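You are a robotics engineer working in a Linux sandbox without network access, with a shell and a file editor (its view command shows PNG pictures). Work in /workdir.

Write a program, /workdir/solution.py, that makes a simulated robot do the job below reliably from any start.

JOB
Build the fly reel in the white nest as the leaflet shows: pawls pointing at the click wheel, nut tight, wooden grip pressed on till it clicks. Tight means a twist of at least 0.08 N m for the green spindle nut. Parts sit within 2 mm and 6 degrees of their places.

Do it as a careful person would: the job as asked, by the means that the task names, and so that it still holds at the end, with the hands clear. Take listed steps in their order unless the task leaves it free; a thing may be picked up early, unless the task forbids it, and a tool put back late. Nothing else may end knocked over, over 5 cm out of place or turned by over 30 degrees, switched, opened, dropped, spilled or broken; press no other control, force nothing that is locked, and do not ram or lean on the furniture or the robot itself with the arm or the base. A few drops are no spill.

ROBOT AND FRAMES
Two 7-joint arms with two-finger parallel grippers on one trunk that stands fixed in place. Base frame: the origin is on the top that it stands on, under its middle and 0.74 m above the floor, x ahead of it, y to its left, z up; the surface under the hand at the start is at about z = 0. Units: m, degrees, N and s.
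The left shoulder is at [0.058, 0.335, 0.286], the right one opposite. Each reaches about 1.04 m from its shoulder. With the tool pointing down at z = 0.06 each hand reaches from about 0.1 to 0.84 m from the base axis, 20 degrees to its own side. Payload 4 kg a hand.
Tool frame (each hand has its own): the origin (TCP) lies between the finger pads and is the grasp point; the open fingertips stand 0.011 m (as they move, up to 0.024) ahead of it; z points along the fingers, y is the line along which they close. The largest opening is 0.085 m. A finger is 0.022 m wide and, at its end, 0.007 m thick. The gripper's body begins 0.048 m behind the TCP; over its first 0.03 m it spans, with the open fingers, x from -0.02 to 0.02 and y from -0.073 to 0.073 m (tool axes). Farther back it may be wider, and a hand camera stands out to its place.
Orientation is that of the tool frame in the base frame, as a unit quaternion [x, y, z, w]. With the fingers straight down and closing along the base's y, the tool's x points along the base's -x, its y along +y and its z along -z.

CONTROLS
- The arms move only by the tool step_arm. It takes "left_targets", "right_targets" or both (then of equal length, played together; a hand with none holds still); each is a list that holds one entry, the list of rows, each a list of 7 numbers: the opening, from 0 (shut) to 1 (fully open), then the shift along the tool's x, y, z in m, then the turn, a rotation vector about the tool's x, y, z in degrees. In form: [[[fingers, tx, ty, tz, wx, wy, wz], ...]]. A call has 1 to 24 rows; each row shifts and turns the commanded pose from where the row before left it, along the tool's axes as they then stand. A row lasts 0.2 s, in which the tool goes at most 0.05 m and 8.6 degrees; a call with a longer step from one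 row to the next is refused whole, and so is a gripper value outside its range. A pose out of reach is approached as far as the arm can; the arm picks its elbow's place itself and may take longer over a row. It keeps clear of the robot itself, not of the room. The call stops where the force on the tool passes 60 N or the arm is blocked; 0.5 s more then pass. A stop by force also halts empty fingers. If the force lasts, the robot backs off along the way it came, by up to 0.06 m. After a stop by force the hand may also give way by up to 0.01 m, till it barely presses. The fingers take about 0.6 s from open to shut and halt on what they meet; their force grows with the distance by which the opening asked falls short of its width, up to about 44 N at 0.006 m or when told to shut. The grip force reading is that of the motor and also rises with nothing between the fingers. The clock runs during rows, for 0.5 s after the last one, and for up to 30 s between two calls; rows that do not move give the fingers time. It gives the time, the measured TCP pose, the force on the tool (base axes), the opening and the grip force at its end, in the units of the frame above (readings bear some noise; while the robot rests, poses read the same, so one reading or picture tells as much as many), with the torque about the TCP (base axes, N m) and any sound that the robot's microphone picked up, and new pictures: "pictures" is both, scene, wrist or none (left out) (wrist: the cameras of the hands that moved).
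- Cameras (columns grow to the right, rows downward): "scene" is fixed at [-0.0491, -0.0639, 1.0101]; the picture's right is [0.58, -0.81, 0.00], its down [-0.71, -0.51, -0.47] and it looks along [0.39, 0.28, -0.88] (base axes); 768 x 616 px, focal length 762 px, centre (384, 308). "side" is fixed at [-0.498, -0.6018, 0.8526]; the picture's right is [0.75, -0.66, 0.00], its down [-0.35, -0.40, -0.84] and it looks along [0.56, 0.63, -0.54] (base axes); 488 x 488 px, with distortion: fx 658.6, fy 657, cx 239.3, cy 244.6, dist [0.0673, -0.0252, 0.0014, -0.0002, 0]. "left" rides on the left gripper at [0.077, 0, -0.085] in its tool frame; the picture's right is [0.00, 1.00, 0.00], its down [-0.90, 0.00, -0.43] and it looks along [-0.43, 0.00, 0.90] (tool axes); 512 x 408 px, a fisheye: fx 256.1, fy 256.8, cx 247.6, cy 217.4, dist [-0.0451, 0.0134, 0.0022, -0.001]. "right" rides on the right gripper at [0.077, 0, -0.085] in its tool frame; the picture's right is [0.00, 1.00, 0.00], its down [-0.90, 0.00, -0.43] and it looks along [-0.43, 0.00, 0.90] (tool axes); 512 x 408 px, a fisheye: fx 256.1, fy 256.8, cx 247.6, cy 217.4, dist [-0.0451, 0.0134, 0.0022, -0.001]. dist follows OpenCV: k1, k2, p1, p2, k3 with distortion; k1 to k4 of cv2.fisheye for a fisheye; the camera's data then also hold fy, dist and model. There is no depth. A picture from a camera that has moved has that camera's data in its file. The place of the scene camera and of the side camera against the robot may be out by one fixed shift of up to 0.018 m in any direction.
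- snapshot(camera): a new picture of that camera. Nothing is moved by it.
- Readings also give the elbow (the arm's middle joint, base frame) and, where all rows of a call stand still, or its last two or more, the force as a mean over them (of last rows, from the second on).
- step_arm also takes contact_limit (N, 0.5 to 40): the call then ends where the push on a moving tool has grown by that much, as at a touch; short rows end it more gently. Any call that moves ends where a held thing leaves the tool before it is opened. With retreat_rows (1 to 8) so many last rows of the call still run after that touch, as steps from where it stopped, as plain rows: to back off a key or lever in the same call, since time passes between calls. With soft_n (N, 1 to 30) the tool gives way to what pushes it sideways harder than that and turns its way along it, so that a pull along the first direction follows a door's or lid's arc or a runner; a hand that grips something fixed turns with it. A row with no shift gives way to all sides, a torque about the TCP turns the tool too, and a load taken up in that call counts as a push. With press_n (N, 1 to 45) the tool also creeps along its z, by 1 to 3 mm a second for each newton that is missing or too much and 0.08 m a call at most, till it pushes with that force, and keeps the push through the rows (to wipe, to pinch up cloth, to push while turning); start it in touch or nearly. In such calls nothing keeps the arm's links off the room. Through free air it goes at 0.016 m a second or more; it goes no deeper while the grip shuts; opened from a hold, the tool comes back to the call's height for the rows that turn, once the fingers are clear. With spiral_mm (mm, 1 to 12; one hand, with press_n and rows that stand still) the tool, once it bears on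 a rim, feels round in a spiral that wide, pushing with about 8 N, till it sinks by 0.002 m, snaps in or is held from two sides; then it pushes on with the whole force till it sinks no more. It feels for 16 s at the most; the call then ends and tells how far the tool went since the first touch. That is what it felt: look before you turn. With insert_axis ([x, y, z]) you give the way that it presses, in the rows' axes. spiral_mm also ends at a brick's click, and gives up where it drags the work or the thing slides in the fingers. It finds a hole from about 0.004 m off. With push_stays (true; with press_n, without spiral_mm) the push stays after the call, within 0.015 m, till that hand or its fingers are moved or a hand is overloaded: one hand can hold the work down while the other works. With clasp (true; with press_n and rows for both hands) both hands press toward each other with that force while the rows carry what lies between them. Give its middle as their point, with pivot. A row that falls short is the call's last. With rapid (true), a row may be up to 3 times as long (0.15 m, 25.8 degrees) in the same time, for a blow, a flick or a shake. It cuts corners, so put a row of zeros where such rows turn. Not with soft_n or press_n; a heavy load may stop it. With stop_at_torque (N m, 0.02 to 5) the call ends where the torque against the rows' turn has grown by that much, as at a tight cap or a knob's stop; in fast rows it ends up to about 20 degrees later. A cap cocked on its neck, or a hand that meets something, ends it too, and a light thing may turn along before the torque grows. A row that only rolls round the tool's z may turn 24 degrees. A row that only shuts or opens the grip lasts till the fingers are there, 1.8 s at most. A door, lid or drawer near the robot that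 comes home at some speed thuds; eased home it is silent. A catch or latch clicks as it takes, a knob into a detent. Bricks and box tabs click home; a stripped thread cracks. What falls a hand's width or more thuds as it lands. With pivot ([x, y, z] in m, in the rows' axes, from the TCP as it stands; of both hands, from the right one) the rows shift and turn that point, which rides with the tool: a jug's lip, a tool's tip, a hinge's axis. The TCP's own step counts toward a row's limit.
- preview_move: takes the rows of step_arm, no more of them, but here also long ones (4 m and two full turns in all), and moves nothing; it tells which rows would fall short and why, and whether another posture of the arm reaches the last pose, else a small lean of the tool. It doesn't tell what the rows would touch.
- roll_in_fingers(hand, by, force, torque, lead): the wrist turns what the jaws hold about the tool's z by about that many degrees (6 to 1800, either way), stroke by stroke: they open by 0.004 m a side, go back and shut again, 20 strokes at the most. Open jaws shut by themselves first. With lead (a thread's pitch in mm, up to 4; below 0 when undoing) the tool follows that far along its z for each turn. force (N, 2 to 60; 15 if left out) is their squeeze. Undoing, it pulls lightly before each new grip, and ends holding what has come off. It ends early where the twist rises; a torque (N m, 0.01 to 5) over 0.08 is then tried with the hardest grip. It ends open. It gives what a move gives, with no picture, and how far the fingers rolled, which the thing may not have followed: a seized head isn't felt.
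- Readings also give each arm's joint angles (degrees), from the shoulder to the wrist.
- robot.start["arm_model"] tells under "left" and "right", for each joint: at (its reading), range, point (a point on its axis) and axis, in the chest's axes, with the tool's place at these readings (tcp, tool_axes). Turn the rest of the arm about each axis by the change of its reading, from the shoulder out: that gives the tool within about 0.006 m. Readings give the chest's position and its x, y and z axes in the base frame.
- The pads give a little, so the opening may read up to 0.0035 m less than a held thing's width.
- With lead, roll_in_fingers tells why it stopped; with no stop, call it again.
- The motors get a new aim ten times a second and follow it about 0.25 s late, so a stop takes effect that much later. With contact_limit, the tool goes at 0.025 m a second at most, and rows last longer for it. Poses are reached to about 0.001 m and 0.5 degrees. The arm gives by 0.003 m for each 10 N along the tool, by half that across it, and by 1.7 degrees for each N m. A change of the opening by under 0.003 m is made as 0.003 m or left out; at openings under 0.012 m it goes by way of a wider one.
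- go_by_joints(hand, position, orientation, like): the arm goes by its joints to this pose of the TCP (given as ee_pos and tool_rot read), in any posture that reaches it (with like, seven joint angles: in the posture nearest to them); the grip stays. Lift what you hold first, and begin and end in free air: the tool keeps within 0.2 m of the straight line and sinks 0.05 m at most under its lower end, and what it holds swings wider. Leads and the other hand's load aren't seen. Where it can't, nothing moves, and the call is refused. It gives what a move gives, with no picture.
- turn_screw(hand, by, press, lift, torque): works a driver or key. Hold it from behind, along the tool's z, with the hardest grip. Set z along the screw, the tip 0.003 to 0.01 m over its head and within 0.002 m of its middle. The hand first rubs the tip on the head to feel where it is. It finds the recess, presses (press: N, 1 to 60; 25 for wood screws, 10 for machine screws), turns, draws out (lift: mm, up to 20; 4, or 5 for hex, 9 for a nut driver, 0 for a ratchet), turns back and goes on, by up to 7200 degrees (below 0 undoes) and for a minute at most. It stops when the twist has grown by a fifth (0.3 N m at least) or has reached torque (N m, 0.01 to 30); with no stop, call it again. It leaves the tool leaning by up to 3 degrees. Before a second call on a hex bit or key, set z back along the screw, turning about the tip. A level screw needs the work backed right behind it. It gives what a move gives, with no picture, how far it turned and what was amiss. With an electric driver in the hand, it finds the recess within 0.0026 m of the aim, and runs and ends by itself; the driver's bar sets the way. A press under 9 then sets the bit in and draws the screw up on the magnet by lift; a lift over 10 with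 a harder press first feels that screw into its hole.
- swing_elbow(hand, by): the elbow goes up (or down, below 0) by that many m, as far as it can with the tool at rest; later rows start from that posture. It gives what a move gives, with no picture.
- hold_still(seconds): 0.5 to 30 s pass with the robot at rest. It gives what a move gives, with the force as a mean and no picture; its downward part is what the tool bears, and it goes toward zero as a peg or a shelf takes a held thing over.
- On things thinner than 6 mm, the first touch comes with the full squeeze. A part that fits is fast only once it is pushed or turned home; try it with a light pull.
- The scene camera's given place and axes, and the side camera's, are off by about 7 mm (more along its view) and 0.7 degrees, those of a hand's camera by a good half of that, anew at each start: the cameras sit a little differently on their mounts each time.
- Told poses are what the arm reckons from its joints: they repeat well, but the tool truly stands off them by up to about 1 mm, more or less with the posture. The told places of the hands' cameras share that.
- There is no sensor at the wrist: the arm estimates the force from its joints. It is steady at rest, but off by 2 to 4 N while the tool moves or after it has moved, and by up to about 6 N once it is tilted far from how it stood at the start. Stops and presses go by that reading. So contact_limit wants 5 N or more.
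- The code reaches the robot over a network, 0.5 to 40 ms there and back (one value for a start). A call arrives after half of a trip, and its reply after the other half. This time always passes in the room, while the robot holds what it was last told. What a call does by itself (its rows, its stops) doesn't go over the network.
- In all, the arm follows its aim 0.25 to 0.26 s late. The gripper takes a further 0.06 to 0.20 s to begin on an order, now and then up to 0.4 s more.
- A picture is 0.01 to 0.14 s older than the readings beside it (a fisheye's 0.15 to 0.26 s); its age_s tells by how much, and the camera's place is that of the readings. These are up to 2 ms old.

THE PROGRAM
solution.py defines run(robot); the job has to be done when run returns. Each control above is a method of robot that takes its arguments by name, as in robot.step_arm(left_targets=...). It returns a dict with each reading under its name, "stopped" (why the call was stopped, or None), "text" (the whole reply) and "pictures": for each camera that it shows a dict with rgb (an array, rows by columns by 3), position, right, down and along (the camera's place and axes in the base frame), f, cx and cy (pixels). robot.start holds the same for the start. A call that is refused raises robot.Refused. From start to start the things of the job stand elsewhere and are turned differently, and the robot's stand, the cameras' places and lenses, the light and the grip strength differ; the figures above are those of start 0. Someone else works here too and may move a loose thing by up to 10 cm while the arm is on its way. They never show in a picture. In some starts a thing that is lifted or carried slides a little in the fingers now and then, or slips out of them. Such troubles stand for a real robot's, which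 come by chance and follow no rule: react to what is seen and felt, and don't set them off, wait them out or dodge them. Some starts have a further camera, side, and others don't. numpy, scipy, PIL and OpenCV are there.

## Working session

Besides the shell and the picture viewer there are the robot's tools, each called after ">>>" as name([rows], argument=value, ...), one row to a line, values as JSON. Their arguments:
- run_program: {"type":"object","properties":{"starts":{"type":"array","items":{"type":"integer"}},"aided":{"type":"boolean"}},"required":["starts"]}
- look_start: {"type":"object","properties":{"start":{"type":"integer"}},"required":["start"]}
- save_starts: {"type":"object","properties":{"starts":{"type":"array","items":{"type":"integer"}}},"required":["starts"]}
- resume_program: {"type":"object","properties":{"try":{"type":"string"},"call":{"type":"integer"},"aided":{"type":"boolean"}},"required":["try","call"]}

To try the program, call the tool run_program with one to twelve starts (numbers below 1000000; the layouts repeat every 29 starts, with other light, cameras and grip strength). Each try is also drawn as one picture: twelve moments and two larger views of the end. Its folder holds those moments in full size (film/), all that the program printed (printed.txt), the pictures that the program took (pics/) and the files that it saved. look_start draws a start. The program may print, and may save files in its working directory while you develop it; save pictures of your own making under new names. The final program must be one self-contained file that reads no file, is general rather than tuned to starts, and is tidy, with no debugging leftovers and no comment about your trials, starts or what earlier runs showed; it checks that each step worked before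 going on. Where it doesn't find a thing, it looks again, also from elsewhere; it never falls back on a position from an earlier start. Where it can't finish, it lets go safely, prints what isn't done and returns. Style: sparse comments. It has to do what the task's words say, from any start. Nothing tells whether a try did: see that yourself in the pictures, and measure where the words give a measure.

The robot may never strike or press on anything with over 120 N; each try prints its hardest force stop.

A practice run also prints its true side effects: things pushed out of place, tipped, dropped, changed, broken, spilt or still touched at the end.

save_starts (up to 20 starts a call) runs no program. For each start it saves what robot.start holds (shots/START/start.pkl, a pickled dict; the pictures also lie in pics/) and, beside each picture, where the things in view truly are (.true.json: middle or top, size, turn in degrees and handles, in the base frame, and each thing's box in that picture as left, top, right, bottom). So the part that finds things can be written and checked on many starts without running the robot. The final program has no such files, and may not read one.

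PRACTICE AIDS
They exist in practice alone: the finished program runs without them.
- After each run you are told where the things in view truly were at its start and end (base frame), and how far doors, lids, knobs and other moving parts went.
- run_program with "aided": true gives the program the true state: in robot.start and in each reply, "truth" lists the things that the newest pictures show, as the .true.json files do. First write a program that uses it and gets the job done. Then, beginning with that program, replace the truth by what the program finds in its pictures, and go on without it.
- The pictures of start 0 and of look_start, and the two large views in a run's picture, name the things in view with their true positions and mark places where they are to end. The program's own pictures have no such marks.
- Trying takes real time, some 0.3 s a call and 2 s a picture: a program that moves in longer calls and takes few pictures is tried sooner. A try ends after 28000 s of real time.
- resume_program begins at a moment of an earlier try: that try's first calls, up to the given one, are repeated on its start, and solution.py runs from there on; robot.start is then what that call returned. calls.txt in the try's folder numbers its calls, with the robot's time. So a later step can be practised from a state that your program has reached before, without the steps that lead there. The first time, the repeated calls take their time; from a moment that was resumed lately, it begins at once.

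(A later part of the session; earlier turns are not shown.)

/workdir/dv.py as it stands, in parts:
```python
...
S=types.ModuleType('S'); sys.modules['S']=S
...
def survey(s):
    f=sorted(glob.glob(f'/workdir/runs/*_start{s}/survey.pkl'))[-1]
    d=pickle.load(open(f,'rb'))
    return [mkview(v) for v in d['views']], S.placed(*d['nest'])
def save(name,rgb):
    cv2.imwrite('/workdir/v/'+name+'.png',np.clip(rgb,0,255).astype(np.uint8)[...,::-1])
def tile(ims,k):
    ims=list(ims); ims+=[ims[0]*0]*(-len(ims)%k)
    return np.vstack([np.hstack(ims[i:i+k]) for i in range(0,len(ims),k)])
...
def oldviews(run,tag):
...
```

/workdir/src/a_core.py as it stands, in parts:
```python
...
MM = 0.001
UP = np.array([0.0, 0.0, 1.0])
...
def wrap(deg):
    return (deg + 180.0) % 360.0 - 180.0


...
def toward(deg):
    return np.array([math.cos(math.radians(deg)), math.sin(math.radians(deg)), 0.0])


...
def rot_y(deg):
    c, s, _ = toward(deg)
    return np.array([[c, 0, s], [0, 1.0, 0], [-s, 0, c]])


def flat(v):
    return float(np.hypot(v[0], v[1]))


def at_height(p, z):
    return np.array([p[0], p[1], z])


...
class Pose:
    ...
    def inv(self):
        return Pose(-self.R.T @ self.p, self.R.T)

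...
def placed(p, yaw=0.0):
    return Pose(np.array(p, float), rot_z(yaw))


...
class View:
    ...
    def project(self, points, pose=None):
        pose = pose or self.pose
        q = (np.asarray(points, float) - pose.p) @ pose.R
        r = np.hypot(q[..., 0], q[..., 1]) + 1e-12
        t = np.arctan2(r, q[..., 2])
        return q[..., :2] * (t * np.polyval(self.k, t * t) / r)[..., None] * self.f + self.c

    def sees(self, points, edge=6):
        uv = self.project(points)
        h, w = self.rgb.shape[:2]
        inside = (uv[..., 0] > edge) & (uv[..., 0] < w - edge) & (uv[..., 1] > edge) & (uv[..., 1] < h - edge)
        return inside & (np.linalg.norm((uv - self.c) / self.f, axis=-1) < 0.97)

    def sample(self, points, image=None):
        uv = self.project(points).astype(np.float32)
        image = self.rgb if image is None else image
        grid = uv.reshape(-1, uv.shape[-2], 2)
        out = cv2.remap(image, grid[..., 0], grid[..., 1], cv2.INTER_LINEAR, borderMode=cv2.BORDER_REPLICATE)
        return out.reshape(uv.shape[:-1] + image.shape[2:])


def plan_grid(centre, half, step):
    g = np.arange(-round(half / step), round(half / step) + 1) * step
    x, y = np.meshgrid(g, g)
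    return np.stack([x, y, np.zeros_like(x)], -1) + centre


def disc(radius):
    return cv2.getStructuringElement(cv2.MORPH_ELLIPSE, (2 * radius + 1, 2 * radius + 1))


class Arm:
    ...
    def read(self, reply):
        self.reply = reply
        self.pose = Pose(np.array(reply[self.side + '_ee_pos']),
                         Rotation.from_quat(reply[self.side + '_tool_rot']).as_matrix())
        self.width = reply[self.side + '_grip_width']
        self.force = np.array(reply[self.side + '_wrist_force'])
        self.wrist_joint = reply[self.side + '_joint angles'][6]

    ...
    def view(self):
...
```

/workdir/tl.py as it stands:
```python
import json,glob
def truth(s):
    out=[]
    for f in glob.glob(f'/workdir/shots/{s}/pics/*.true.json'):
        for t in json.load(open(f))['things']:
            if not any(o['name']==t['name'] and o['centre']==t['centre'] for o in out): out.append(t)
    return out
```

View /workdir/v/a.png

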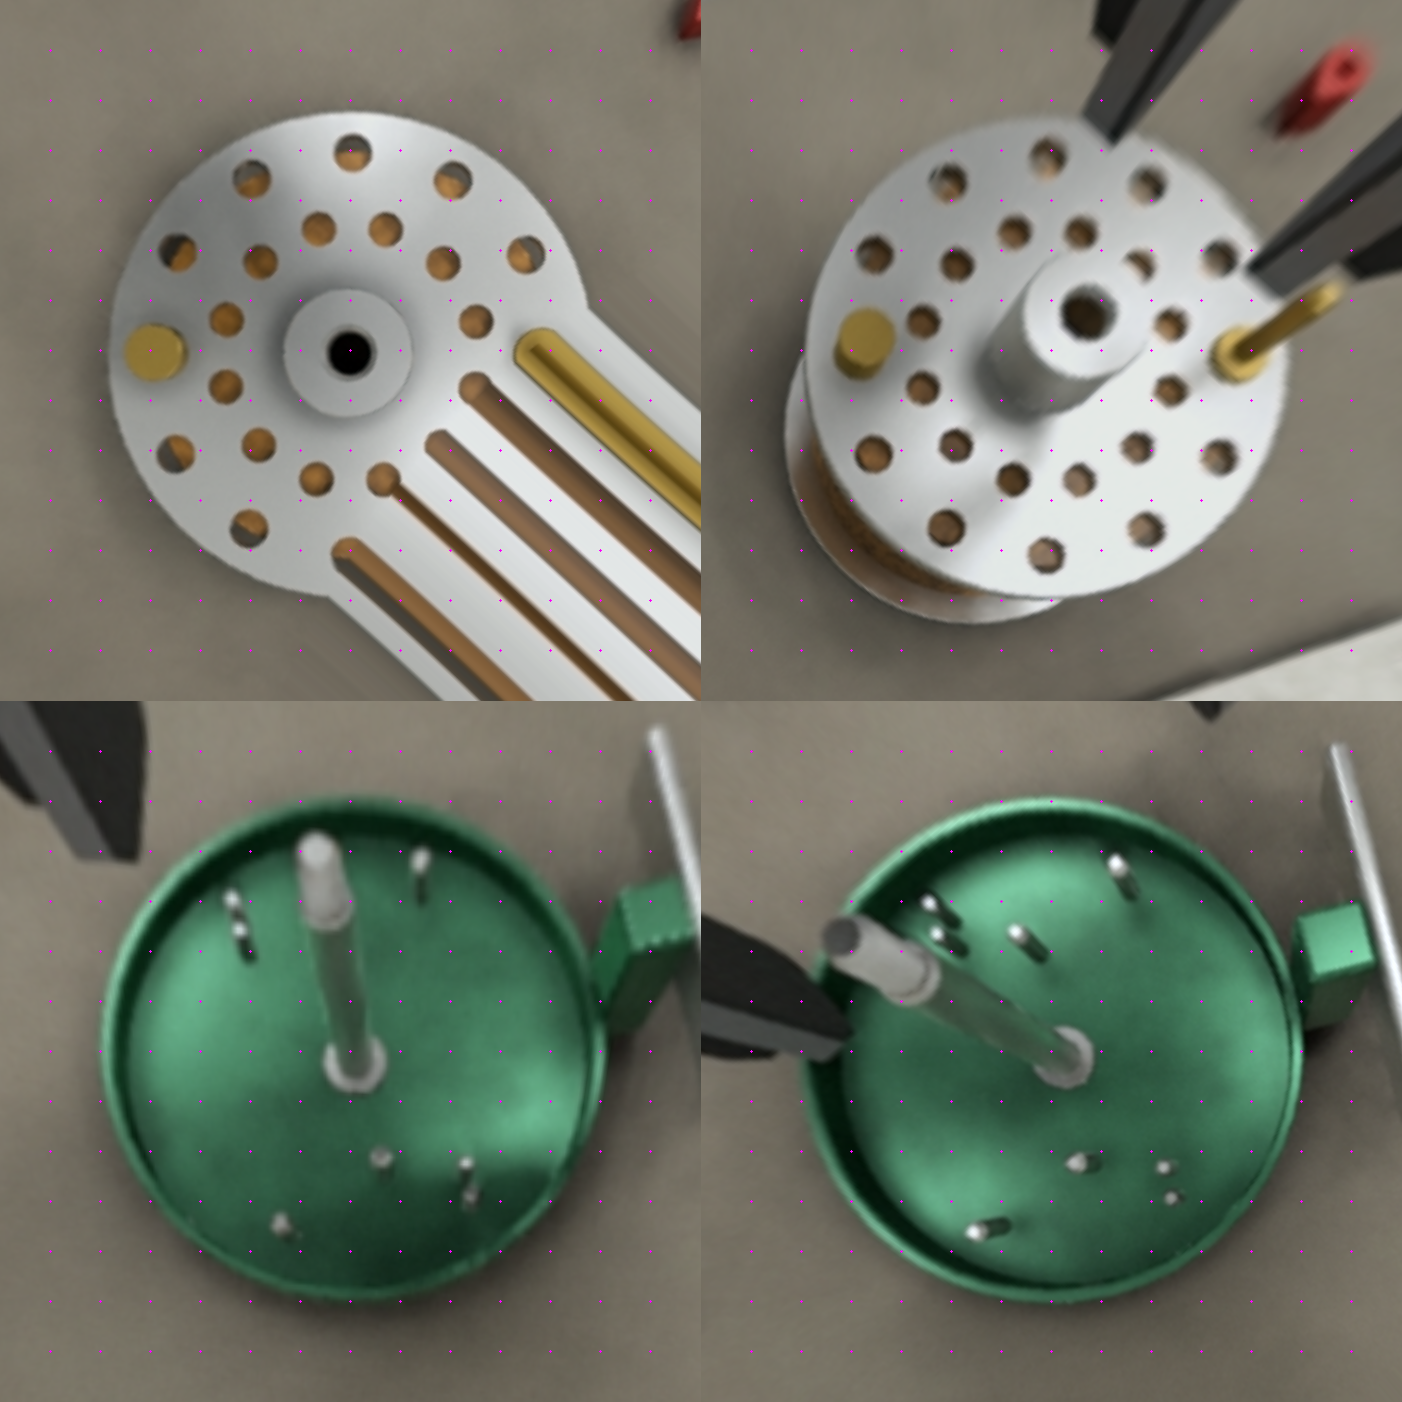

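```bash
cd /workdir && cat > src/b_parts.py <<'EOF'


def ring(radius, *heights, at=(0, 0), n=32):
    """Circles round an upright axis; sizes in mm."""
    circle = np.array([toward(360 * k / n) for k in range(n)]) * radius + [*at, 0]
    return np.vstack([circle + UP * z for z in heights]) * MM


def block(xs, ys, zs):
    return np.array(list(itertools.product(xs, ys, zs))) * MM


def twice(cloud):
    return [cloud, cloud * [-1, -1, 1]]


@dataclass
class Kind:
    """A part's looks: convex pieces, each with the mix of red, green and blue in which it stands out."""
    name: str
    pieces: list
    radius: float
    top: float
    tint: tuple = None
    turns: bool = False


GREY = np.ones(3) / 120
GREEN = np.array([-0.5, 1, -0.5]) / 30
BRONZE = np.array([1, 0, -1]) / 55
BRASS = np.array([0.5, 0.5, -1]) / 35
RED = np.array([1, -1, 0]) / 60
BLUE = np.array([0.6, -1.6, 1]) / 30
BROWN = np.array([1, -1, 0]) / 20
STEEL = np.array([1, -0.4, 0]) / 50

PAWL_PIN = np.array([0, -23.35, 0]) * MM
SPRING_POST = np.array([-23, -31.4, 0]) * MM
GRIP_PIN = np.array([38.5, 0, 0]) * MM
PINS = [c for at, r, z in (((0, -23.35), 1.6, 11.5), ((-23, -31.4), 1.6, 11.5), ((15.9, -28), 1.3, 10.5),
                           ((15.9, -34.3), 1.3, 10.5)) for c in twice(ring(r, z, z + 1, at=at, n=12))]
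PAWL_TOP = np.vstack([ring(6, 8), block([10.3], [0], [8])])
GRIP_HALVES = [np.vstack([ring(6.15, 0, 13)]), np.vstack([ring(6.15, 13), ring(7.7, 22), ring(6, 24.3), ring(2, 25)])]
LAID = Pose(np.array([-12.5, 0, 6.1]) * MM, rot_y(86))

FRAME = Kind('frame', [(ring(50, 0, 10, n=72), GREEN), (block([51, 62], [-6, 6], [30]), GREEN)]
             + [(pin, STEEL) for pin in PINS], 0.05, 0.01, (-0.54, 0.27), True)
WHEEL = Kind('click wheel', [(ring(11.4, 0, 7), BRONZE), (ring(11.4, 7), BRONZE), (ring(4.15, 7), -BRONZE)],
             0.012, 0.007, (0.33, 0.41))
PAWL = Kind('pawl', [(np.vstack([PAWL_TOP, PAWL_TOP * [1, 1, 0]]), RED), (PAWL_TOP, RED), (ring(2.2, 8), -RED)],
            0.006, 0.008, (0.8, 0.08), True)
SPRING = Kind('spring', [(ring(5.5, 0, 8), BLUE), (ring(5.5, 8), BLUE), (ring(2.3, 8), -GREY),
                         (block([6, 42], [-0.8, 0.8], [0, 8]), BLUE)], 0.0055, 0.008, (-0.21, -0.38), True)
BEARING = Kind('bearing', [(ring(7.9, 8), GREY), (ring(4.1, 8), -GREY)], 0.008, 0.008, (0.04, 0.05))
SPACER = Kind('spacer', [(ring(7, 0, 14), BRASS), (ring(7, 14), GREY), (ring(4.2, 14), -GREY)],
              0.007, 0.014, (0.12, 0.44))
SPOOL = Kind('spool', [(ring(49, 27, n=72), GREY), (ring(4.3, 39), -GREY),
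                       (ring(5.6, 27, 30, at=(-39, 0)), BRASS), (ring(5, 27, 29, at=GRIP_PIN[:2] / MM), BRASS)]
             + [(ring(3.5, 27, at=25.7 * toward(a)[:2], n=12), BRONZE - GREY) for a in range(15, 360, 30)],
             0.049, 0.027, None, True)
NUT = Kind('nut', [(np.vstack([ring(10.8, 0, 12), ring(5, 14.3)]), GREEN)], 0.011, 0.012, (-0.56, 0.29))
LYING_GRIP = Kind('grip', [(LAID @ half, BROWN) for half in GRIP_HALVES], 0.007, 0.008, (0.33, 0.17), True)
GRIP = Kind('grip', [(half, BROWN) for half in GRIP_HALVES], 0.0077, 0.02, (0.33, 0.17))


class Outline:
    """The edges that a part at this pose would have in a picture."""

    def __init__(self, kind, view, pose):
        points, normals, mixes = [], [], []
        for cloud, mix in kind.pieces:
            corners = view.project(pose @ cloud).astype(np.float32)
            loop = cv2.convexHull(corners, returnPoints=False)[:, 0]
            loop = np.r_[loop, loop[0]]
            sides = np.diff(corners[loop], axis=0)
            lengths = np.linalg.norm(sides, axis=1) + 1e-9
            ends = np.cumsum(lengths)
            stops = np.linspace(0, ends[-1], int(np.clip(ends[-1] / 1.5, 8, 120)), endpoint=False)
            i = np.searchsorted(ends, stops, side='right')
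            rest = ((ends[i] - stops) / lengths[i])[:, None]
            points.append(rest * cloud[loop[i]] + (1 - rest) * cloud[loop[i + 1]])
            normals.append(sides[i, ::-1] * [1, -1] / lengths[i, None])
            mixes.append(np.tile(mix, (len(stops), 1)))
        points = np.vstack(points)
        self.view, self.normals, self.mixes = view, np.vstack(normals), np.vstack(mixes)
        self.uv = view.project(pose @ points)
        self.seen = view.sees(pose @ points, 3)
        moves = [*np.eye(3), np.cross(UP, points) * math.radians(1)]
        self.slopes = np.stack([(view.project(pose @ (points + 1e-4 * d)) - self.uv) / 1e-4 for d in moves])

    def support(self, moves, gap=1.0):
        """For each move (x, y, z, turn), how well the picture bears out each edge point."""
        uv = self.uv + np.tensordot(moves, self.slopes, 1)
        inner, outer = (cv2.remap(self.view.rgb, (uv + k * self.normals).astype(np.float32), None, cv2.INTER_LINEAR,
                                  borderMode=cv2.BORDER_REPLICATE) for k in (-gap, gap))
        return np.tanh(((inner - outer) * self.mixes).sum(-1)) * self.seen


def fit(kind, views, pose, span=0.003, swing=0.0, lift=0.0):
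    """The pose near the given one whose outline fits the pictures best, and its score (1 at most)."""
    def best_move(start, moves, gap):
        outlines = [Outline(kind, view, start) for view in views]
        score = np.hstack([outline.support(moves, gap) for outline in outlines]).mean(1)
        move = moves[score.argmax()]
        return float(score.max()), start @ placed(move[:3], move[3])

    pixel = min(np.linalg.norm(view.pose.p - pose.p) / view.f[0] for view in views)
    step = min(1.5 * pixel, span)
    turn = min(12.0, math.degrees(2 * step / max(np.abs(cloud[:, :2]).max() for cloud, _ in kind.pieces)))
    shifts = plan_grid(0, span, step).reshape(-1, 3)
    moves = np.c_[shifts, np.zeros(len(shifts))]
    count = math.ceil(swing / turn) if kind.turns else 0
    score, pose = max((best_move(pose @ placed([0, 0, 0], k * turn), moves, 1.6) for k in range(-count, count + 1)),
                      key=lambda found: found[0])
    five = np.linspace(-1, 1, 5)
    moves = np.array(list(itertools.product(five * step, five * step, five * lift if lift else [0],
                                            five * turn if kind.turns else [0])))
    for scale in (1, 0.4, 0.15):
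        score, pose = best_move(pose, moves * scale, 1.0)
    return pose, score
EOF
cat >> dv.py <<'EOF'
def draw(kind,v,pose,size=80,zoom=3,label=''):
    o=S.Outline(kind,v,pose); c=(o.uv.min(0)+o.uv.max(0))/2
    im=cv2.resize(cv2.getRectSubPix(v.rgb,(size,size),tuple(map(float,c))),None,fx=zoom,fy=zoom,interpolation=cv2.INTER_CUBIC)
    sup=o.support(np.zeros((1,4)))[0]
    for p,s in zip((o.uv-c+size/2)*zoom-0.5,sup):
        cv2.circle(im,tuple(np.round(p).astype(int).tolist()),0,(0,255,0) if s>0.3 else (255,255,0) if s>0 else (255,0,255),-1)
    im=np.clip(im,0,255).astype(np.uint8)
    cv2.putText(im,label,(2,12),0,0.42,(255,255,255),1)
    return im
EOF
cat > t.py <<'EOF'
from dv import *
import time
ims=[]
for tag,K in dict(wheel=S.WHEEL,spring=S.SPRING,bearing=S.BEARING,pawl=S.PAWL,nut=S.NUT,grip=S.LYING_GRIP,spool=S.SPOOL).items():
    vs=oldviews('005_start13',tag)
    T=min([t for t in truth(13) if tag in t['name'] and 'small' in t['name']+('' if tag=='bearing' else 'small') and not (tag=='pawl' and 'spring' in t['name'])],key=lambda t:S.flat(np.array(t['centre'])-vs[1].hand.p))
    c=S.at_height(T['centre'],0)
    if tag=='spring': c=c-0.0185*S.toward(T['yaw']+90)
    for v in vs:
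        t0=time.time()
        pose,sc=S.fit(K,[v],S.placed(c,T['yaw']),0.004,180 if tag!='spool' else 5)
        print(tag,(pose.p-c)*1000,round(S.wrap(pose.yaw-T['yaw']),1),round(sc,2),round(time.time()-t0,2))
        ims.append(draw(K,v,pose,*((80,3) if tag!='spool' else (240,1)),f'{sc:.2f}'))
save('a',tile(ims,6))
EOF
python3 t.py
```

```text
wheel [ 0.6373 -0.0825  0.    ] 0.0 0.54 0.01
wheel [1.2369 0.3318 0.    ] 0.0 0.43 0.0
spring [-0.1269 -0.5636  0.    ] 90.4 0.64 0.47
spring [-0.5374  0.1174  0.    ] 90.2 0.43 0.35
spring [-0.6612 -0.6721  0.    ] 90.4 0.7 0.44
spring [ 0.0064 -1.0881  0.    ] 90.0 0.48 0.25
spring [-0.0927 -0.9859  0.    ] 90.7 0.67 0.46
spring [-0.2432 -0.0983  0.    ] 91.3 0.44 0.27
bearing [-0.3367 -0.3546  0.    ] 0.0 0.77 0.0
bearing [-0.4594  1.1678  0.    ] 0.0 0.63 0.0
pawl [-1.7258 -1.4251  0.    ] 179.7 0.79 0.08
pawl [-2.1392 -0.5988  0.    ] 178.2 0.51 0.05
pawl [-2.0821 -0.4329  0.    ] -179.8 0.73 0.09
pawl [-2.1372 -0.4707  0.    ] 179.0 0.53 0.05
nut [ 0.4884 -0.1762  0.    ] 0.0 0.5 0.0
nut [-0.563   0.4105  0.    ] 0.0 0.28 0.0
grip [0.3097 0.6347 0.    ] 179.9 0.36 0.1
grip [0.6744 1.2051 0.    ] -178.4 0.21 0.06
grip [0.6456 0.6486 0.    ] 178.8 0.21 0.14
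grip [0.7215 0.3208 0.    ] 179.7 0.3 0.1
spool [0.032  0.8956 0.    ] -0.4 0.7 0.05
spool [0.2157 0.9312 0.    ] -0.6 0.71 0.04
spool [-0.4366  0.4738  0.    ] -0.5 0.68 0.05
spool [0.6298 0.551  0.    ] -0.6 0.74 0.04
spool [0.4536 0.5015 0.    ] -0.4 0.65 0.05
spool [0.1446 0.7015 0.    ] -0.3 0.74 0.03
```

View /workdir/v/a.png

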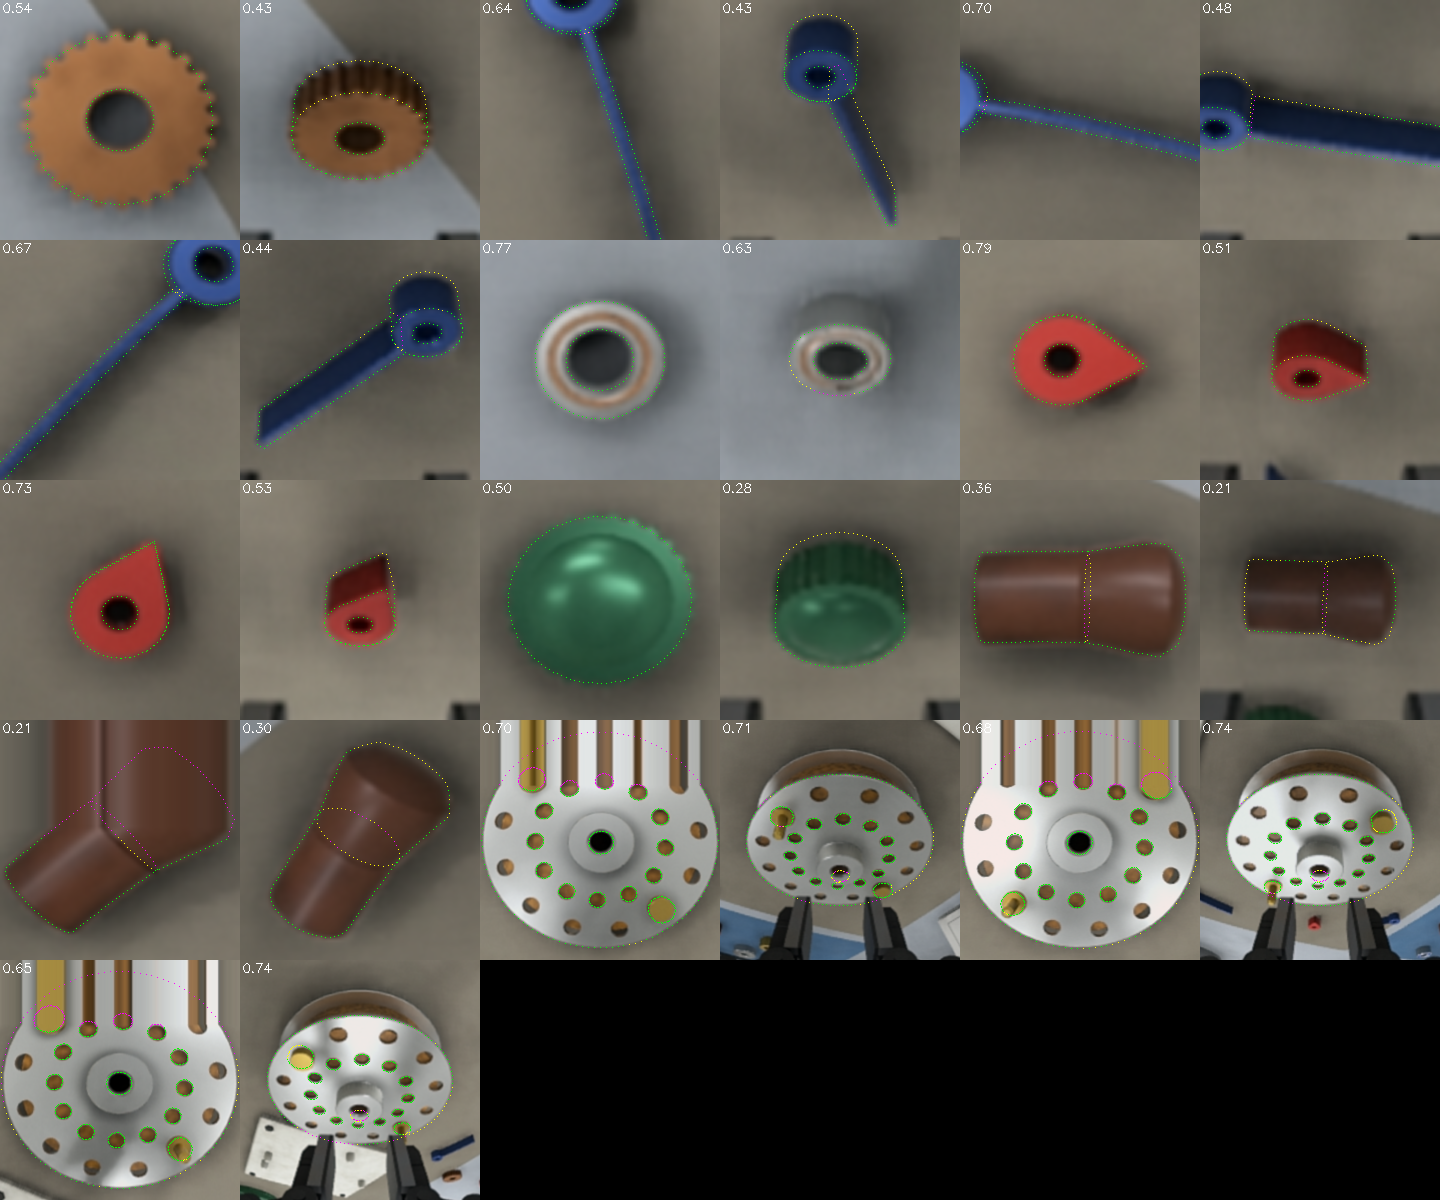

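```bash
cd /workdir && cat > t.py <<'EOF'
from dv import *
from scipy.optimize import minimize
fs=oldviews('004_start13','frame')[6:]
pose,sc=S.fit(S.FRAME,fs[:3],S.placed([0.348,0.2725,0],83),0.003,10)
pose,sc=S.fit(S.FRAME,fs,pose,0.001,0,0.001); print(pose.p,pose.yaw,sc)
ps=[]
for v in fs:
    p,s=S.fit(S.FRAME,[v],pose,0.002,0,0.001); ps.append(p); print((pose.inv()@p).p*1000,round(p.yaw-pose.yaw,2),round(s,2),v.pose.p)
def opt(name,f,x0,views,poses):
    def cost(x):
        K=S.Kind('',f(x),0,0)
        return -np.mean([S.Outline(K,v,p).support(np.zeros((1,4))).mean() for v,p in zip(views,poses)])
    x0=np.array(x0,float)
    r=minimize(cost,x0,method='Nelder-Mead',options=dict(initial_simplex=np.vstack([x0,x0+np.eye(len(x0))*0.7]),xatol=0.02,fatol=1e-4))
    print(name,np.round(r.x,2),round(-r.fun,3),round(-cost(x0),3)); return r.x
opt('disc',lambda x:[(S.ring(x[0],0,x[1],n=72),S.GREEN)],[50,10],fs,ps)
opt('rim in',lambda x:[(S.ring(x[0],x[1],n=72),-S.GREY)],[47.5,10],fs,ps)
opt('collar',lambda x:[(S.ring(x[0],x[1]),S.STEEL)],[6.5,4],fs,ps)
for at,r,z in (((0, -23.35), 1.6, 11.5), ((-23, -31.4), 1.6, 11.5), ((15.9, -28), 1.3, 10.5),((15.9, -34.3), 1.3, 10.5)):
    opt('pin',lambda x:[(c,S.STEEL) for c in S.twice(np.vstack([S.ring(x[2],x[3],at=x[:2],n=12),S.ring(0.7,x[4],at=x[:2],n=12)]))],[*at,r,z,z+1.5],fs,ps)
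opt('tip',lambda x:[(np.vstack([S.ring(x[0],x[1],x[2]),S.ring(2,x[3])]),S.STEEL)],[3.1,50,59,61],fs,ps)
ims=[draw(S.FRAME,v,p,250,2) for v,p in zip(fs,ps)][:6]
save('a',tile(ims,3))
vs=oldviews('005_start13','spool')
pp=[S.fit(S.SPOOL,[v],S.placed([0.33,-0.047,0],163),0.002,3,0.001)[0] for v in vs]
print([np.round(p.p*1000,2) for p in pp])
opt('flange',lambda x:[(S.ring(x[0],x[1],n=72),S.GREY)],[49,27],vs,pp)
opt('hubhole',lambda x:[(S.ring(x[0],x[1]),-S.GREY)],[4.3,37],vs,pp)
opt('hub',lambda x:[(S.ring(x[0],x[1]),S.GREY)],[11,37],vs,pp)
opt('holes',lambda x:[(S.ring(x[0], x[1], at=x[2] * S.toward(a)[:2], n=12), S.BRONZE - S.GREY) for a in range(15, 360, 30)],[3.5,27,25.7],vs,pp)
opt('holes2',lambda x:[(S.ring(x[0], x[1], at=x[2] * S.toward(a)[:2], n=12), S.BRONZE - S.GREY) for a in range(30, 360, 30) if a!=180],[3.7,27,40],vs,pp)
opt('weight',lambda x:[(S.ring(x[0],27,x[1],at=x[2:4]),S.BRASS)],[5.6,30,-39,0],vs,pp)
opt('boss',lambda x:[(S.ring(x[0],27,x[1],at=x[2:4]),S.BRASS)],[5,29,38.5,0],vs,pp)
opt('pin',lambda x:[(S.ring(x[0],34,x[1],at=x[2:4]),S.BRASS)],[2,40,38.5,0],vs[1::2],pp[1::2])
EOF
python3 t.py
```

```text
[0.3478 0.273  0.0004] 83.50918663058783 0.4317343940322434
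[ 0.0747  0.3706 -0.25  ] -0.37 0.46 [0.4197 0.2594 0.1527]
[-0.4802  0.343   0.35  ] -0.1 0.45 [0.3824 0.2763 0.1123]
[-0.1281  0.3313 -0.25  ] -0.52 0.46 [0.4225 0.3198 0.1508]
[-0.4127 -0.305  -0.075 ] 0.1 0.53 [0.3857 0.3046 0.1126]
[ 0.6055 -0.3164  0.45  ] -0.24 0.47 [0.3835 0.363  0.1519]
[ 0.0003 -0.4608  0.    ] -0.27 0.43 [0.3664 0.328  0.1121]
[0.4455 0.0782 0.3   ] 0.24 0.45 [0.3248 0.3674 0.151 ]
[ 0.2215 -0.2402  0.1   ] 0.17 0.43 [0.3377 0.3302 0.1125]
[ 0.2805  0.0771 -0.45  ] 0.52 0.49 [0.2803 0.3284 0.1515]
[0.4449 0.0905 0.075 ] 0.4 0.48 [0.3147 0.3113 0.1113]
disc [50.04 10.57] 0.457 0.438
rim in [48.14  9.54] 0.577 0.458
collar [6.53 4.1 ] 0.527 0.525
pin [ -0.13 -23.2    1.85  11.99  13.32] 0.645 0.602
pin [-22.32 -31.2    1.88  12.03  12.63] 0.683 0.575
pin [ 15.91 -28.06   1.18  10.42  11.52] 0.718 0.704
pin [ 15.88 -34.32   1.25  10.46  11.54] 0.731 0.723
tip [ 3.34 49.61 58.13 60.63] 0.468 0.412
[array([330.08, -46.22,  -0.73]), array([330.61, -46.91,  -1.2 ]), array([329.24, -46.67,  -1.48]), array([329.58, -46.91,  -1.55]), array([330.24, -46.21,  -1.55]), array([329.55, -45.28,  -1.55])]
flange [48.96 26.68] 0.669 0.657
hubhole [ 4.09 35.57] 0.94 0.838
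hub [11.69 36.38] 0.548 0.228
holes [ 3.51 27.15 25.95] 0.908 0.897
holes2 [ 3.9  27.11 40.57] 0.828 0.753
weight [  5.18  31.44 -38.23  -0.08] 0.57 0.477
boss [ 5.08 28.91 38.15  0.13] 0.606 0.581
pin [ 1.96 40.06 38.19  0.52] 0.437 0.403
```

View /workdir/v/a.png

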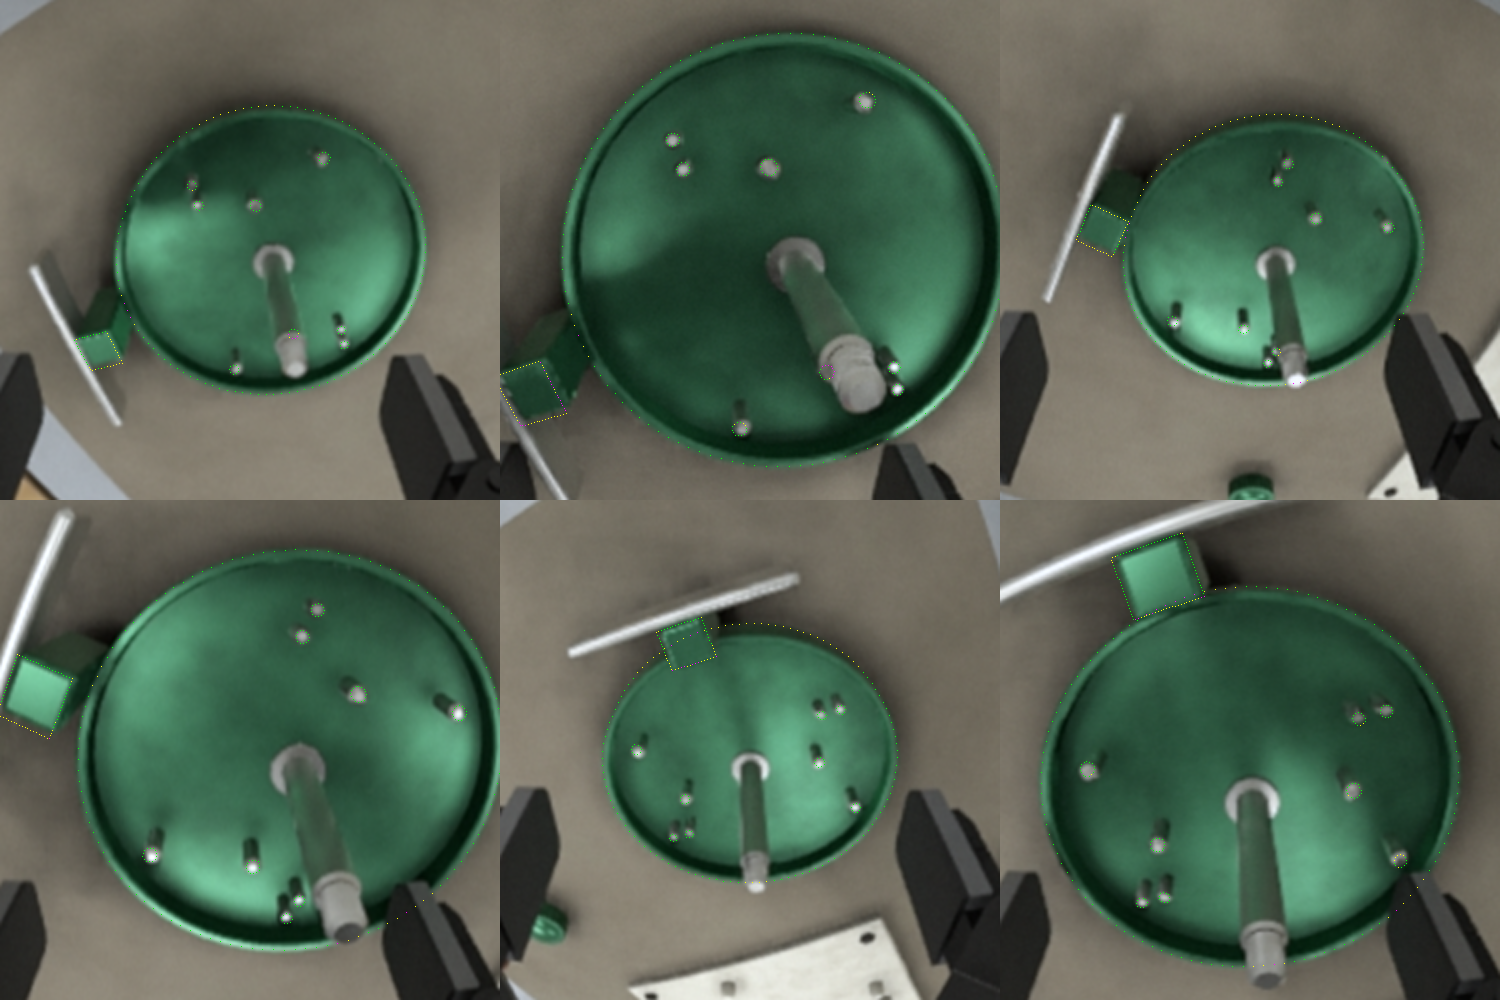

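```bash
cd /workdir && python3 - <<'EOF'
s=open('src/b_parts.py').read()
a=s.index("GREY = np.ones(3)"); b=s.index("class Outline:")
s=s[:a]+'''GREY = np.ones(3) / 120
GREEN = np.array([-0.5, 1, -0.5]) / 30
BRONZE = np.array([1, 0, -1]) / 55
BRASS = np.array([0.5, 0.5, -1]) / 35
RED = np.array([1, -1, 0]) / 60
BLUE = np.array([0.6, -1.6, 1]) / 30
BROWN = np.array([1, -1, 0]) / 25 - GREY / 2
STEEL = np.array([1, -0.4, 0]) / 50

# Part axes: z up through the hole, x towards the foot, tip, blade, pin or wide end.
PAWL_PIN = np.array([0, -23.2, 0]) * MM
SPRING_POST = np.array([-22.3, -31.2, 0]) * MM
GRIP_PIN = np.array([38.2, 0, 0]) * MM
PIN_TIPS = [np.vstack([ring(r, z, at=at, n=12), ring(0.7, z + 1.1, at=at, n=12)]) for at, r, z in (
    (PAWL_PIN[:2] / MM, 1.85, 12), (SPRING_POST[:2] / MM, 1.85, 12), ((15.9, -28), 1.2, 10.4), ((15.9, -34.3), 1.2, 10.4))]
PAWL_TOP = np.vstack([ring(6, 8), block([10.3], [0], [8])])
GRIP_HALVES = [ring(6.15, 0, 13), np.vstack([ring(6.15, 13), ring(7.6, 22), ring(6, 24.3), ring(2, 25)])]
LAID = Pose(np.array([-12.5, 0, 6.1]) * MM, rot_y(86))

FRAME = Kind('frame', [(ring(50, 0, 10, n=72), GREEN), (ring(48.1, 9.8, n=72), -GREY), (ring(6.5, 4.1), STEEL),
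                       (block([51, 62], [-5.5, 5.5], [0, 30]), GREEN)]
             + [(pin, STEEL) for tip in PIN_TIPS for pin in twice(tip)], 0.05, 0.01, (-0.54, 0.27), True)
WHEEL = Kind('click wheel', [(ring(11.4, 0, 7), BRONZE), (ring(11.4, 7), BRONZE), (ring(4.15, 7), -BRONZE)],
             0.012, 0.007, (0.33, 0.41))
PAWL = Kind('pawl', [(np.vstack([PAWL_TOP, PAWL_TOP * [1, 1, 0]]), RED), (PAWL_TOP, RED), (ring(2.2, 8), -RED)],
            0.006, 0.008, (0.8, 0.08), True)
SPRING = Kind('spring', [(ring(5.5, 0, 8), BLUE - GREY / 3), (ring(5.5, 8), BLUE), (ring(2.3, 8), -GREY),
                         (block([6, 42], [-0.8, 0.8], [0, 8]), BLUE - GREY / 3)], 0.0055, 0.008, (-0.21, -0.38), True)
BEARING = Kind('bearing', [(ring(7.9, 8), GREY), (ring(4.1, 8), -GREY)], 0.008, 0.008, (0.04, 0.05))
SPACER = Kind('spacer', [(ring(7, 0, 14), BRASS), (ring(7, 14), GREY), (ring(4.2, 14), -GREY)],
              0.007, 0.014, (0.12, 0.44))
SPOOL = Kind('spool', [(ring(49, 25.2, n=72), GREY), (ring(4.1, 34.2), -GREY),
                       (ring(5.2, 25.2, 30, at=-GRIP_PIN[:2] / MM), BRASS), (ring(5, 25.2, 27.4, at=GRIP_PIN[:2] / MM), BRASS),
                       (ring(4, 30, at=-GRIP_PIN[:2] / MM), BRASS * 0), ][:4]
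             + [(ring(3.5, 25.5, at=26 * toward(a)[:2], n=12), BRONZE - GREY) for a in range(15, 360, 30)],
             0.049, 0.025, None, True)
NUT = Kind('nut', [(np.vstack([ring(10.8, 0, 12), ring(5, 14.3)]), GREEN - GREY / 3)], 0.011, 0.012, (-0.56, 0.29))
LYING_GRIP = Kind('grip', [(LAID @ half, BROWN) for half in GRIP_HALVES], 0.007, 0.008, (0.33, 0.17), True)
GRIP = Kind('grip', [(half, BROWN) for half in GRIP_HALVES], 0.0077, 0.02, (0.33, 0.17))


'''+s[b:]
s+='''

def tints(rgb):
    return -np.diff(np.log(rgb + 8), axis=-1)


def peaks(image, least, apart):
    tops = (image > least) & (image >= cv2.dilate(image, disc(apart)))
    centres = cv2.connectedComponentsWithStats(tops.astype(np.uint8))[3][1:]
    return sorted(np.round(centres[:, ::-1]).astype(int).tolist(), key=lambda at: -image[tuple(at)])


def band(image, inner, outer):
    """The mean of the image over a ring round each pixel."""
    r = np.linalg.norm(plan_grid(0, math.ceil(outer), 1), axis=2)
    kernel = np.float32((r >= inner) & (r <= outer))
    return cv2.filter2D(np.float32(image), -1, kernel / kernel.sum())


def spot(kind, view, centre, half):
    """Places round the centre where the picture has this part's colour and size."""
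    grid = plan_grid(at_height(centre, centre[2] + kind.top), half, MM)
    rgb = view.sample(grid)
    tint, r = tints(rgb), kind.radius / MM
    if kind is BEARING:
        grey = np.log(rgb.mean(2) + 8)
        face = band(grey, 5, 7)
        likeness = np.minimum(face - band(grey, 0, 2.5), 5 * (face - band(grey, 9, 11)) + 0.2)
        likeness *= 2 * (band(np.linalg.norm(tint - kind.tint, axis=2), 5, 7) < 0.13)
    elif kind is SPOOL:
        holes = tint.sum(2) > 0.42
        likeness = 4 * (band(holes, 24, 28) - band(holes, 30, 35) - band(holes, 14, 21))
    else:
        alike = np.linalg.norm(tint - kind.tint, axis=2) < 0.05 + 0.27 * np.linalg.norm(kind.tint)
        likeness = band(alike, 0, r) - band(alike, r + 5, r + 8)
    return [grid[i, j] - UP * kind.top for i, j in peaks(likeness * view.sees(grid), 0.35, max(8, round(r)))[:12]]


def pin_side(view, pose):
    """The spool's pose with x to the grip pin: of the two brass spots, the counterweight is the one without a pin."""
    def pin_seen(turned):
        pin = Kind('pin', [(ring(2, 31, 39, at=GRIP_PIN[:2] / MM, n=12), BRASS)], 0, 0)
        weight = Kind('weight', [(ring(5.2, 25.2, 30, at=-GRIP_PIN[:2] / MM), BRASS)], 0, 0)
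        return sum(fit(kind, [view], turned, MM / 2)[1] for kind in (pin, weight))
    return max((pose, pose @ placed([0, 0, 0], 180)), key=pin_seen)
'''
open('src/b_parts.py','w').write(s)
EOF
cat > t.py <<'EOF'
from dv import *
import time,collections
KN={'fly reel frame':S.FRAME,'bronze click wheel':S.WHEEL,'red pawl':S.PAWL,'pawl spring':S.SPRING,'small spool bearing':S.BEARING,'brass bearing spacer':S.SPACER,'fly reel spool':S.SPOOL,'green spindle nut':S.NUT,'wooden grip':S.LYING_GRIP}
def tpose(t):
    c=S.at_height(t['centre'],0); y=t['yaw']; n=t['name']
    if n=='pawl spring': return S.placed(c-0.0183*S.toward(y+90),y+90)
    if n=='red pawl': return S.placed(c+0.002*S.toward(y),y+180)
    if n=='wooden grip': return S.placed(c,y+180)
    if n=='fly reel frame': return S.placed(c-0.008*S.toward(y+90),y+90)
    return S.placed(c,y)
R=collections.defaultdict(list)
for s in [29,30,31,32,4,34,35,36,37,38,39,40,41,25]:
    views,nest=survey(s); T=truth(s%29); t0=time.time()
    for n,K in KN.items():
        tp=[tpose(t) for t in T if t['name']==n]; best=[[] for _ in tp]
        for v in views:
            for p in S.spot(K,v,S.at_height(v.pose.p,0),0.3):
                u=nest.inv()@p
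                if not(u[0]<0.17 and abs(u[1])<0.4): continue
                d=[S.flat(p-q.p) for q in tp]; i=int(np.argmin(d))
                if K in (S.FRAME,S.SPOOL,S.SPRING): sc=0;pose=S.placed(p)
                else: pose,sc=S.fit(K,[v],S.placed(p),0.004,180)
                if d[i]<0.012: best[i].append((round(sc,2),round(d[i]*1000),round(S.wrap(pose.yaw-tp[i].yaw)) if K.turns and sc else 0))
                else: R[n+' false'].append((round(sc,2),s,np.round(u[:2],2).tolist()))
        for b in best: R[n].append((s,b))
    print(s,round(time.time()-t0,1),end='; ')
print()
for n in KN:
    print(n,'counts',[len(b) for s,b in R[n]])
    print('   best',[max(b) if b else s for s,b in R[n]])
    print('   false',len(R[n+' false']),sorted(R[n+' false'])[::-1][:8])
EOF
python3 t.py | sed 's/np.float64//g'
```

```text
29 6.1; 30 7.0; 31 6.9; 32 7.5; 4 7.3; 34 7.2; 35 7.2; 36 4.7; 37 7.5; 38 7.1; 39 7.4; 40 7.1; 41 7.1; 25 7.1; 
fly reel frame counts [3, 4, 4, 4, 4, 4, 3, 2, 3, 3, 3, 3, 4, 4]
   best [(0, 3, 0), (0, 4, 0), (0, 3, 0), (0, 3, 0), (0, 5, 0), (0, 2, 0), (0, 2, 0), (0, 5, 0), (0, 6, 0), (0, 4, 0), (0, 3, 0), (0, 6, 0), (0, 5, 0), (0, 7, 0)]
   false 3 [(0, 40, [-0.02, 0.22]), (0, 4, [0.06, 0.09]), (0, 4, [0.05, 0.11])]
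bronze click wheel counts [4, 6, 5, 2, 6, 4, 6, 4, 3, 3, 4, 3, 2, 5]
   best [(0.55, 1, 0), (0.64, 1, 0), (0.7, 3, 0), (0.77, 1, 0), (0.73, 2, 0), (0.65, 2, 0), (0.62, 1, 0), (0.74, 1, 0), (0.74, 3, 0), (0.73, 2, 0), (0.67, 1, 0), (0.74, 1, 0), (0.62, 1, 0), (0.71, 2, 0)]
   false 67 [(0.35, 29, [0.03, -0.12]), (0.25, 31, [0.06, -0.11]), (0.24, 34, [0.02, -0.2]), (0.23, 37, [0.16, 0.33]), (0.23, 30, [0.17, 0.34]), (0.22, 41, [0.02, 0.36]), (0.22, 31, [0.17, 0.33]), (0.19, 39, [0.08, 0.33])]
red pawl counts [5, 2, 4, 4, 3, 3, 6, 4, 5, 3, 4, 4, 2, 2, 2, 2, 4, 4, 4, 2, 5, 4, 6, 4, 4, 2, 3, 2]
   best [(0.64, 1, -4), (0.66, 2, 1), (0.77, 2, -3), (0.75, 1, -5), (0.61, 2, -2), (0.67, 1, -6), (0.65, 1, -5), (0.71, 0, -3), (0.66, 1, -1), (0.56, 2, -2), (0.62, 1, -3), (0.67, 3, -2), (0.63, 2, -3), (0.62, 0, -3), (0.62, 2, -7), (0.62, 3, -2), (0.72, 2, 0), (0.71, 3, -1), (0.63, 1, -2), (0.56, 2, -3), (0.62, 0, -4), (0.67, 1, -1), (0.61, 2, -6), (0.63, 1, -1), (0.68, 2, -4), (0.6, 2, -4), (0.61, 3, -5), (0.59, 3, 0)]
   false 0 []
pawl spring counts [3, 2, 4, 2, 4, 3, 4, 4, 4, 4, 3, 3, 3, 4, 3, 4, 4, 3, 4, 4, 3, 6, 4, 5, 3, 4, 4, 2]
   best [(0, 5, 0), (0, 4, 0), (0, 3, 0), (0, 2, 0), (0, 4, 0), (0, 2, 0), (0, 3, 0), (0, 6, 0), (0, 3, 0), (0, 2, 0), (0, 5, 0), (0, 3, 0), (0, 2, 0), (0, 3, 0), (0, 3, 0), (0, 4, 0), (0, 2, 0), (0, 4, 0), (0, 1, 0), (0, 8, 0), (0, 3, 0), (0, 4, 0), (0, 6, 0), (0, 4, 0), (0, 2, 0), (0, 2, 0), (0, 2, 0), (0, 5, 0)]
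   false 274 [(0, 41, [0.14, -0.32]), (0, 41, [0.13, -0.3]), (0, 41, [0.12, -0.34]), (0, 41, [0.1, -0.3]), (0, 41, [0.05, 0.38]), (0, 41, [0.04, 0.38]), (0, 41, [0.04, -0.39]), (0, 41, [0.02, 0.38])]
small spool bearing counts [3, 3, 2, 3, 4, 3, 5, 3, 3, 4, 4, 3, 4, 3, 4, 1, 2, 5, 5, 2, 4, 4, 2, 4, 5, 3, 6, 6]
   best [(0.94, 3, 0), (0.92, 3, 0), (0.93, 1, 0), (0.96, 1, 0), (0.96, 1, 0), (0.91, 1, 0), (0.99, 2, 0), (0.9, 1, 0), (0.96, 1, 0), (0.99, 1, 0), (0.98, 2, 0), (0.68, 2, 0), (0.94, 1, 0), (0.86, 1, 0), (0.98, 2, 0), (0.93, 0, 0), (0.86, 2, 0), (0.97, 1, 0), (0.98, 1, 0), (0.66, 1, 0), (0.95, 2, 0), (0.9, 1, 0), (0.87, 0, 0), (0.92, 1, 0), (0.99, 1, 0), (0.64, 1, 0), (0.93, 1, 0), (0.75, 2, 0)]
   false 674 [(0.74, 40, [0.06, -0.06]), (0.7, 35, [0.06, -0.06]), (0.66, 31, [0.06, -0.05]), (0.65, 38, [0.06, -0.06]), (0.65, 30, [0.06, -0.06]), (0.65, 4, [0.06, -0.06]), (0.63, 32, [0.06, -0.06]), (0.63, 31, [0.06, -0.06])]
brass bearing spacer counts [4, 2, 3, 4, 4, 5, 4, 2, 4, 2, 4, 2, 4, 4]
   best [(0.6, 1, 0), (0.71, 5, 0), (0.73, 1, 0), (0.6, 1, 0), (0.8, 2, 0), (0.74, 2, 0), (0.57, 2, 0), (0.76, 2, 0), (0.57, 1, 0), (0.7, 2, 0), (0.66, 1, 0), (0.67, 3, 0), (0.62, 1, 0), (0.71, 1, 0)]
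   false 333 [(0.36, 37, [0.04, -0.34]), (0.34, 30, [0.04, -0.34]), (0.34, 25, [0.03, -0.35]), (0.34, 4, [0.03, -0.35]), (0.33, 36, [0.03, -0.34]), (0.33, 30, [-0.13, 0.0]), (0.32, 29, [0.03, -0.34]), (0.31, 34, [-0.09, -0.14])]
fly reel spool counts [2, 3, 3, 3, 4, 2, 3, 2, 3, 3, 2, 2, 3, 2]
   best [(0, 1, 0), (0, 1, 0), (0, 1, 0), (0, 1, 0), (0, 1, 0), (0, 2, 0), (0, 2, 0), (0, 2, 0), (0, 2, 0), (0, 2, 0), (0, 1, 0), (0, 2, 0), (0, 2, 0), (0, 1, 0)]
   false 174 [(0, 41, [0.03, 0.33]), (0, 41, [-0.04, 0.34]), (0, 41, [-0.04, 0.34]), (0, 41, [-0.06, 0.27]), (0, 41, [-0.07, -0.14]), (0, 41, [-0.11, -0.1]), (0, 41, [-0.21, -0.25]), (0, 41, [-0.25, -0.22])]
green spindle nut counts [5, 3, 3, 4, 6, 5, 3, 3, 3, 5, 3, 3, 4, 6]
   best [(0.56, 3, 0), (0.77, 3, 0), (0.79, 4, 0), (0.62, 1, 0), (0.65, 1, 0), (0.63, 1, 0), (0.74, 3, 0), (0.63, 4, 0), (0.79, 7, 0), (0.57, 1, 0), (0.73, 2, 0), (0.75, 3, 0), (0.64, 2, 0), (0.57, 1, 0)]
   false 377 [(0.41, 4, [0.08, 0.16]), (0.38, 4, [0.01, 0.14]), (0.36, 34, [-0.04, 0.27]), (0.36, 32, [-0.15, 0.27]), (0.35, 34, [-0.08, 0.3]), (0.35, 4, [0.1, 0.13]), (0.35, 4, [0.09, 0.1]), (0.34, 39, [0.01, 0.24])]
wooden grip counts [3, 4, 8, 3, 4, 6, 6, 4, 4, 6, 6, 3, 4, 4]
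   best [(0.71, 4, 0), (0.6, 2, 0), (0.57, 2, -1), (0.64, 6, 2), (0.71, 2, 0), (0.62, 5, -1), (0.54, 1, 1), (0.56, 1, 0), (0.56, 1, 0), (0.5, 5, 1), (0.55, 2, -1), (0.69, 1, 1), (0.55, 4, 0), (0.49, 1, -2)]
   false 27 [(0.55, 29, [-0.04, -0.34]), (0.53, 34, [-0.03, -0.34]), (0.52, 36, [-0.04, -0.35]), (0.4, 31, [-0.03, -0.34]), (0.4, 30, [-0.03, -0.34]), (0.39, 41, [-0.03, -0.34]), (0.39, 32, [-0.03, -0.34]), (0.39, 29, [-0.03, -0.34])]
```

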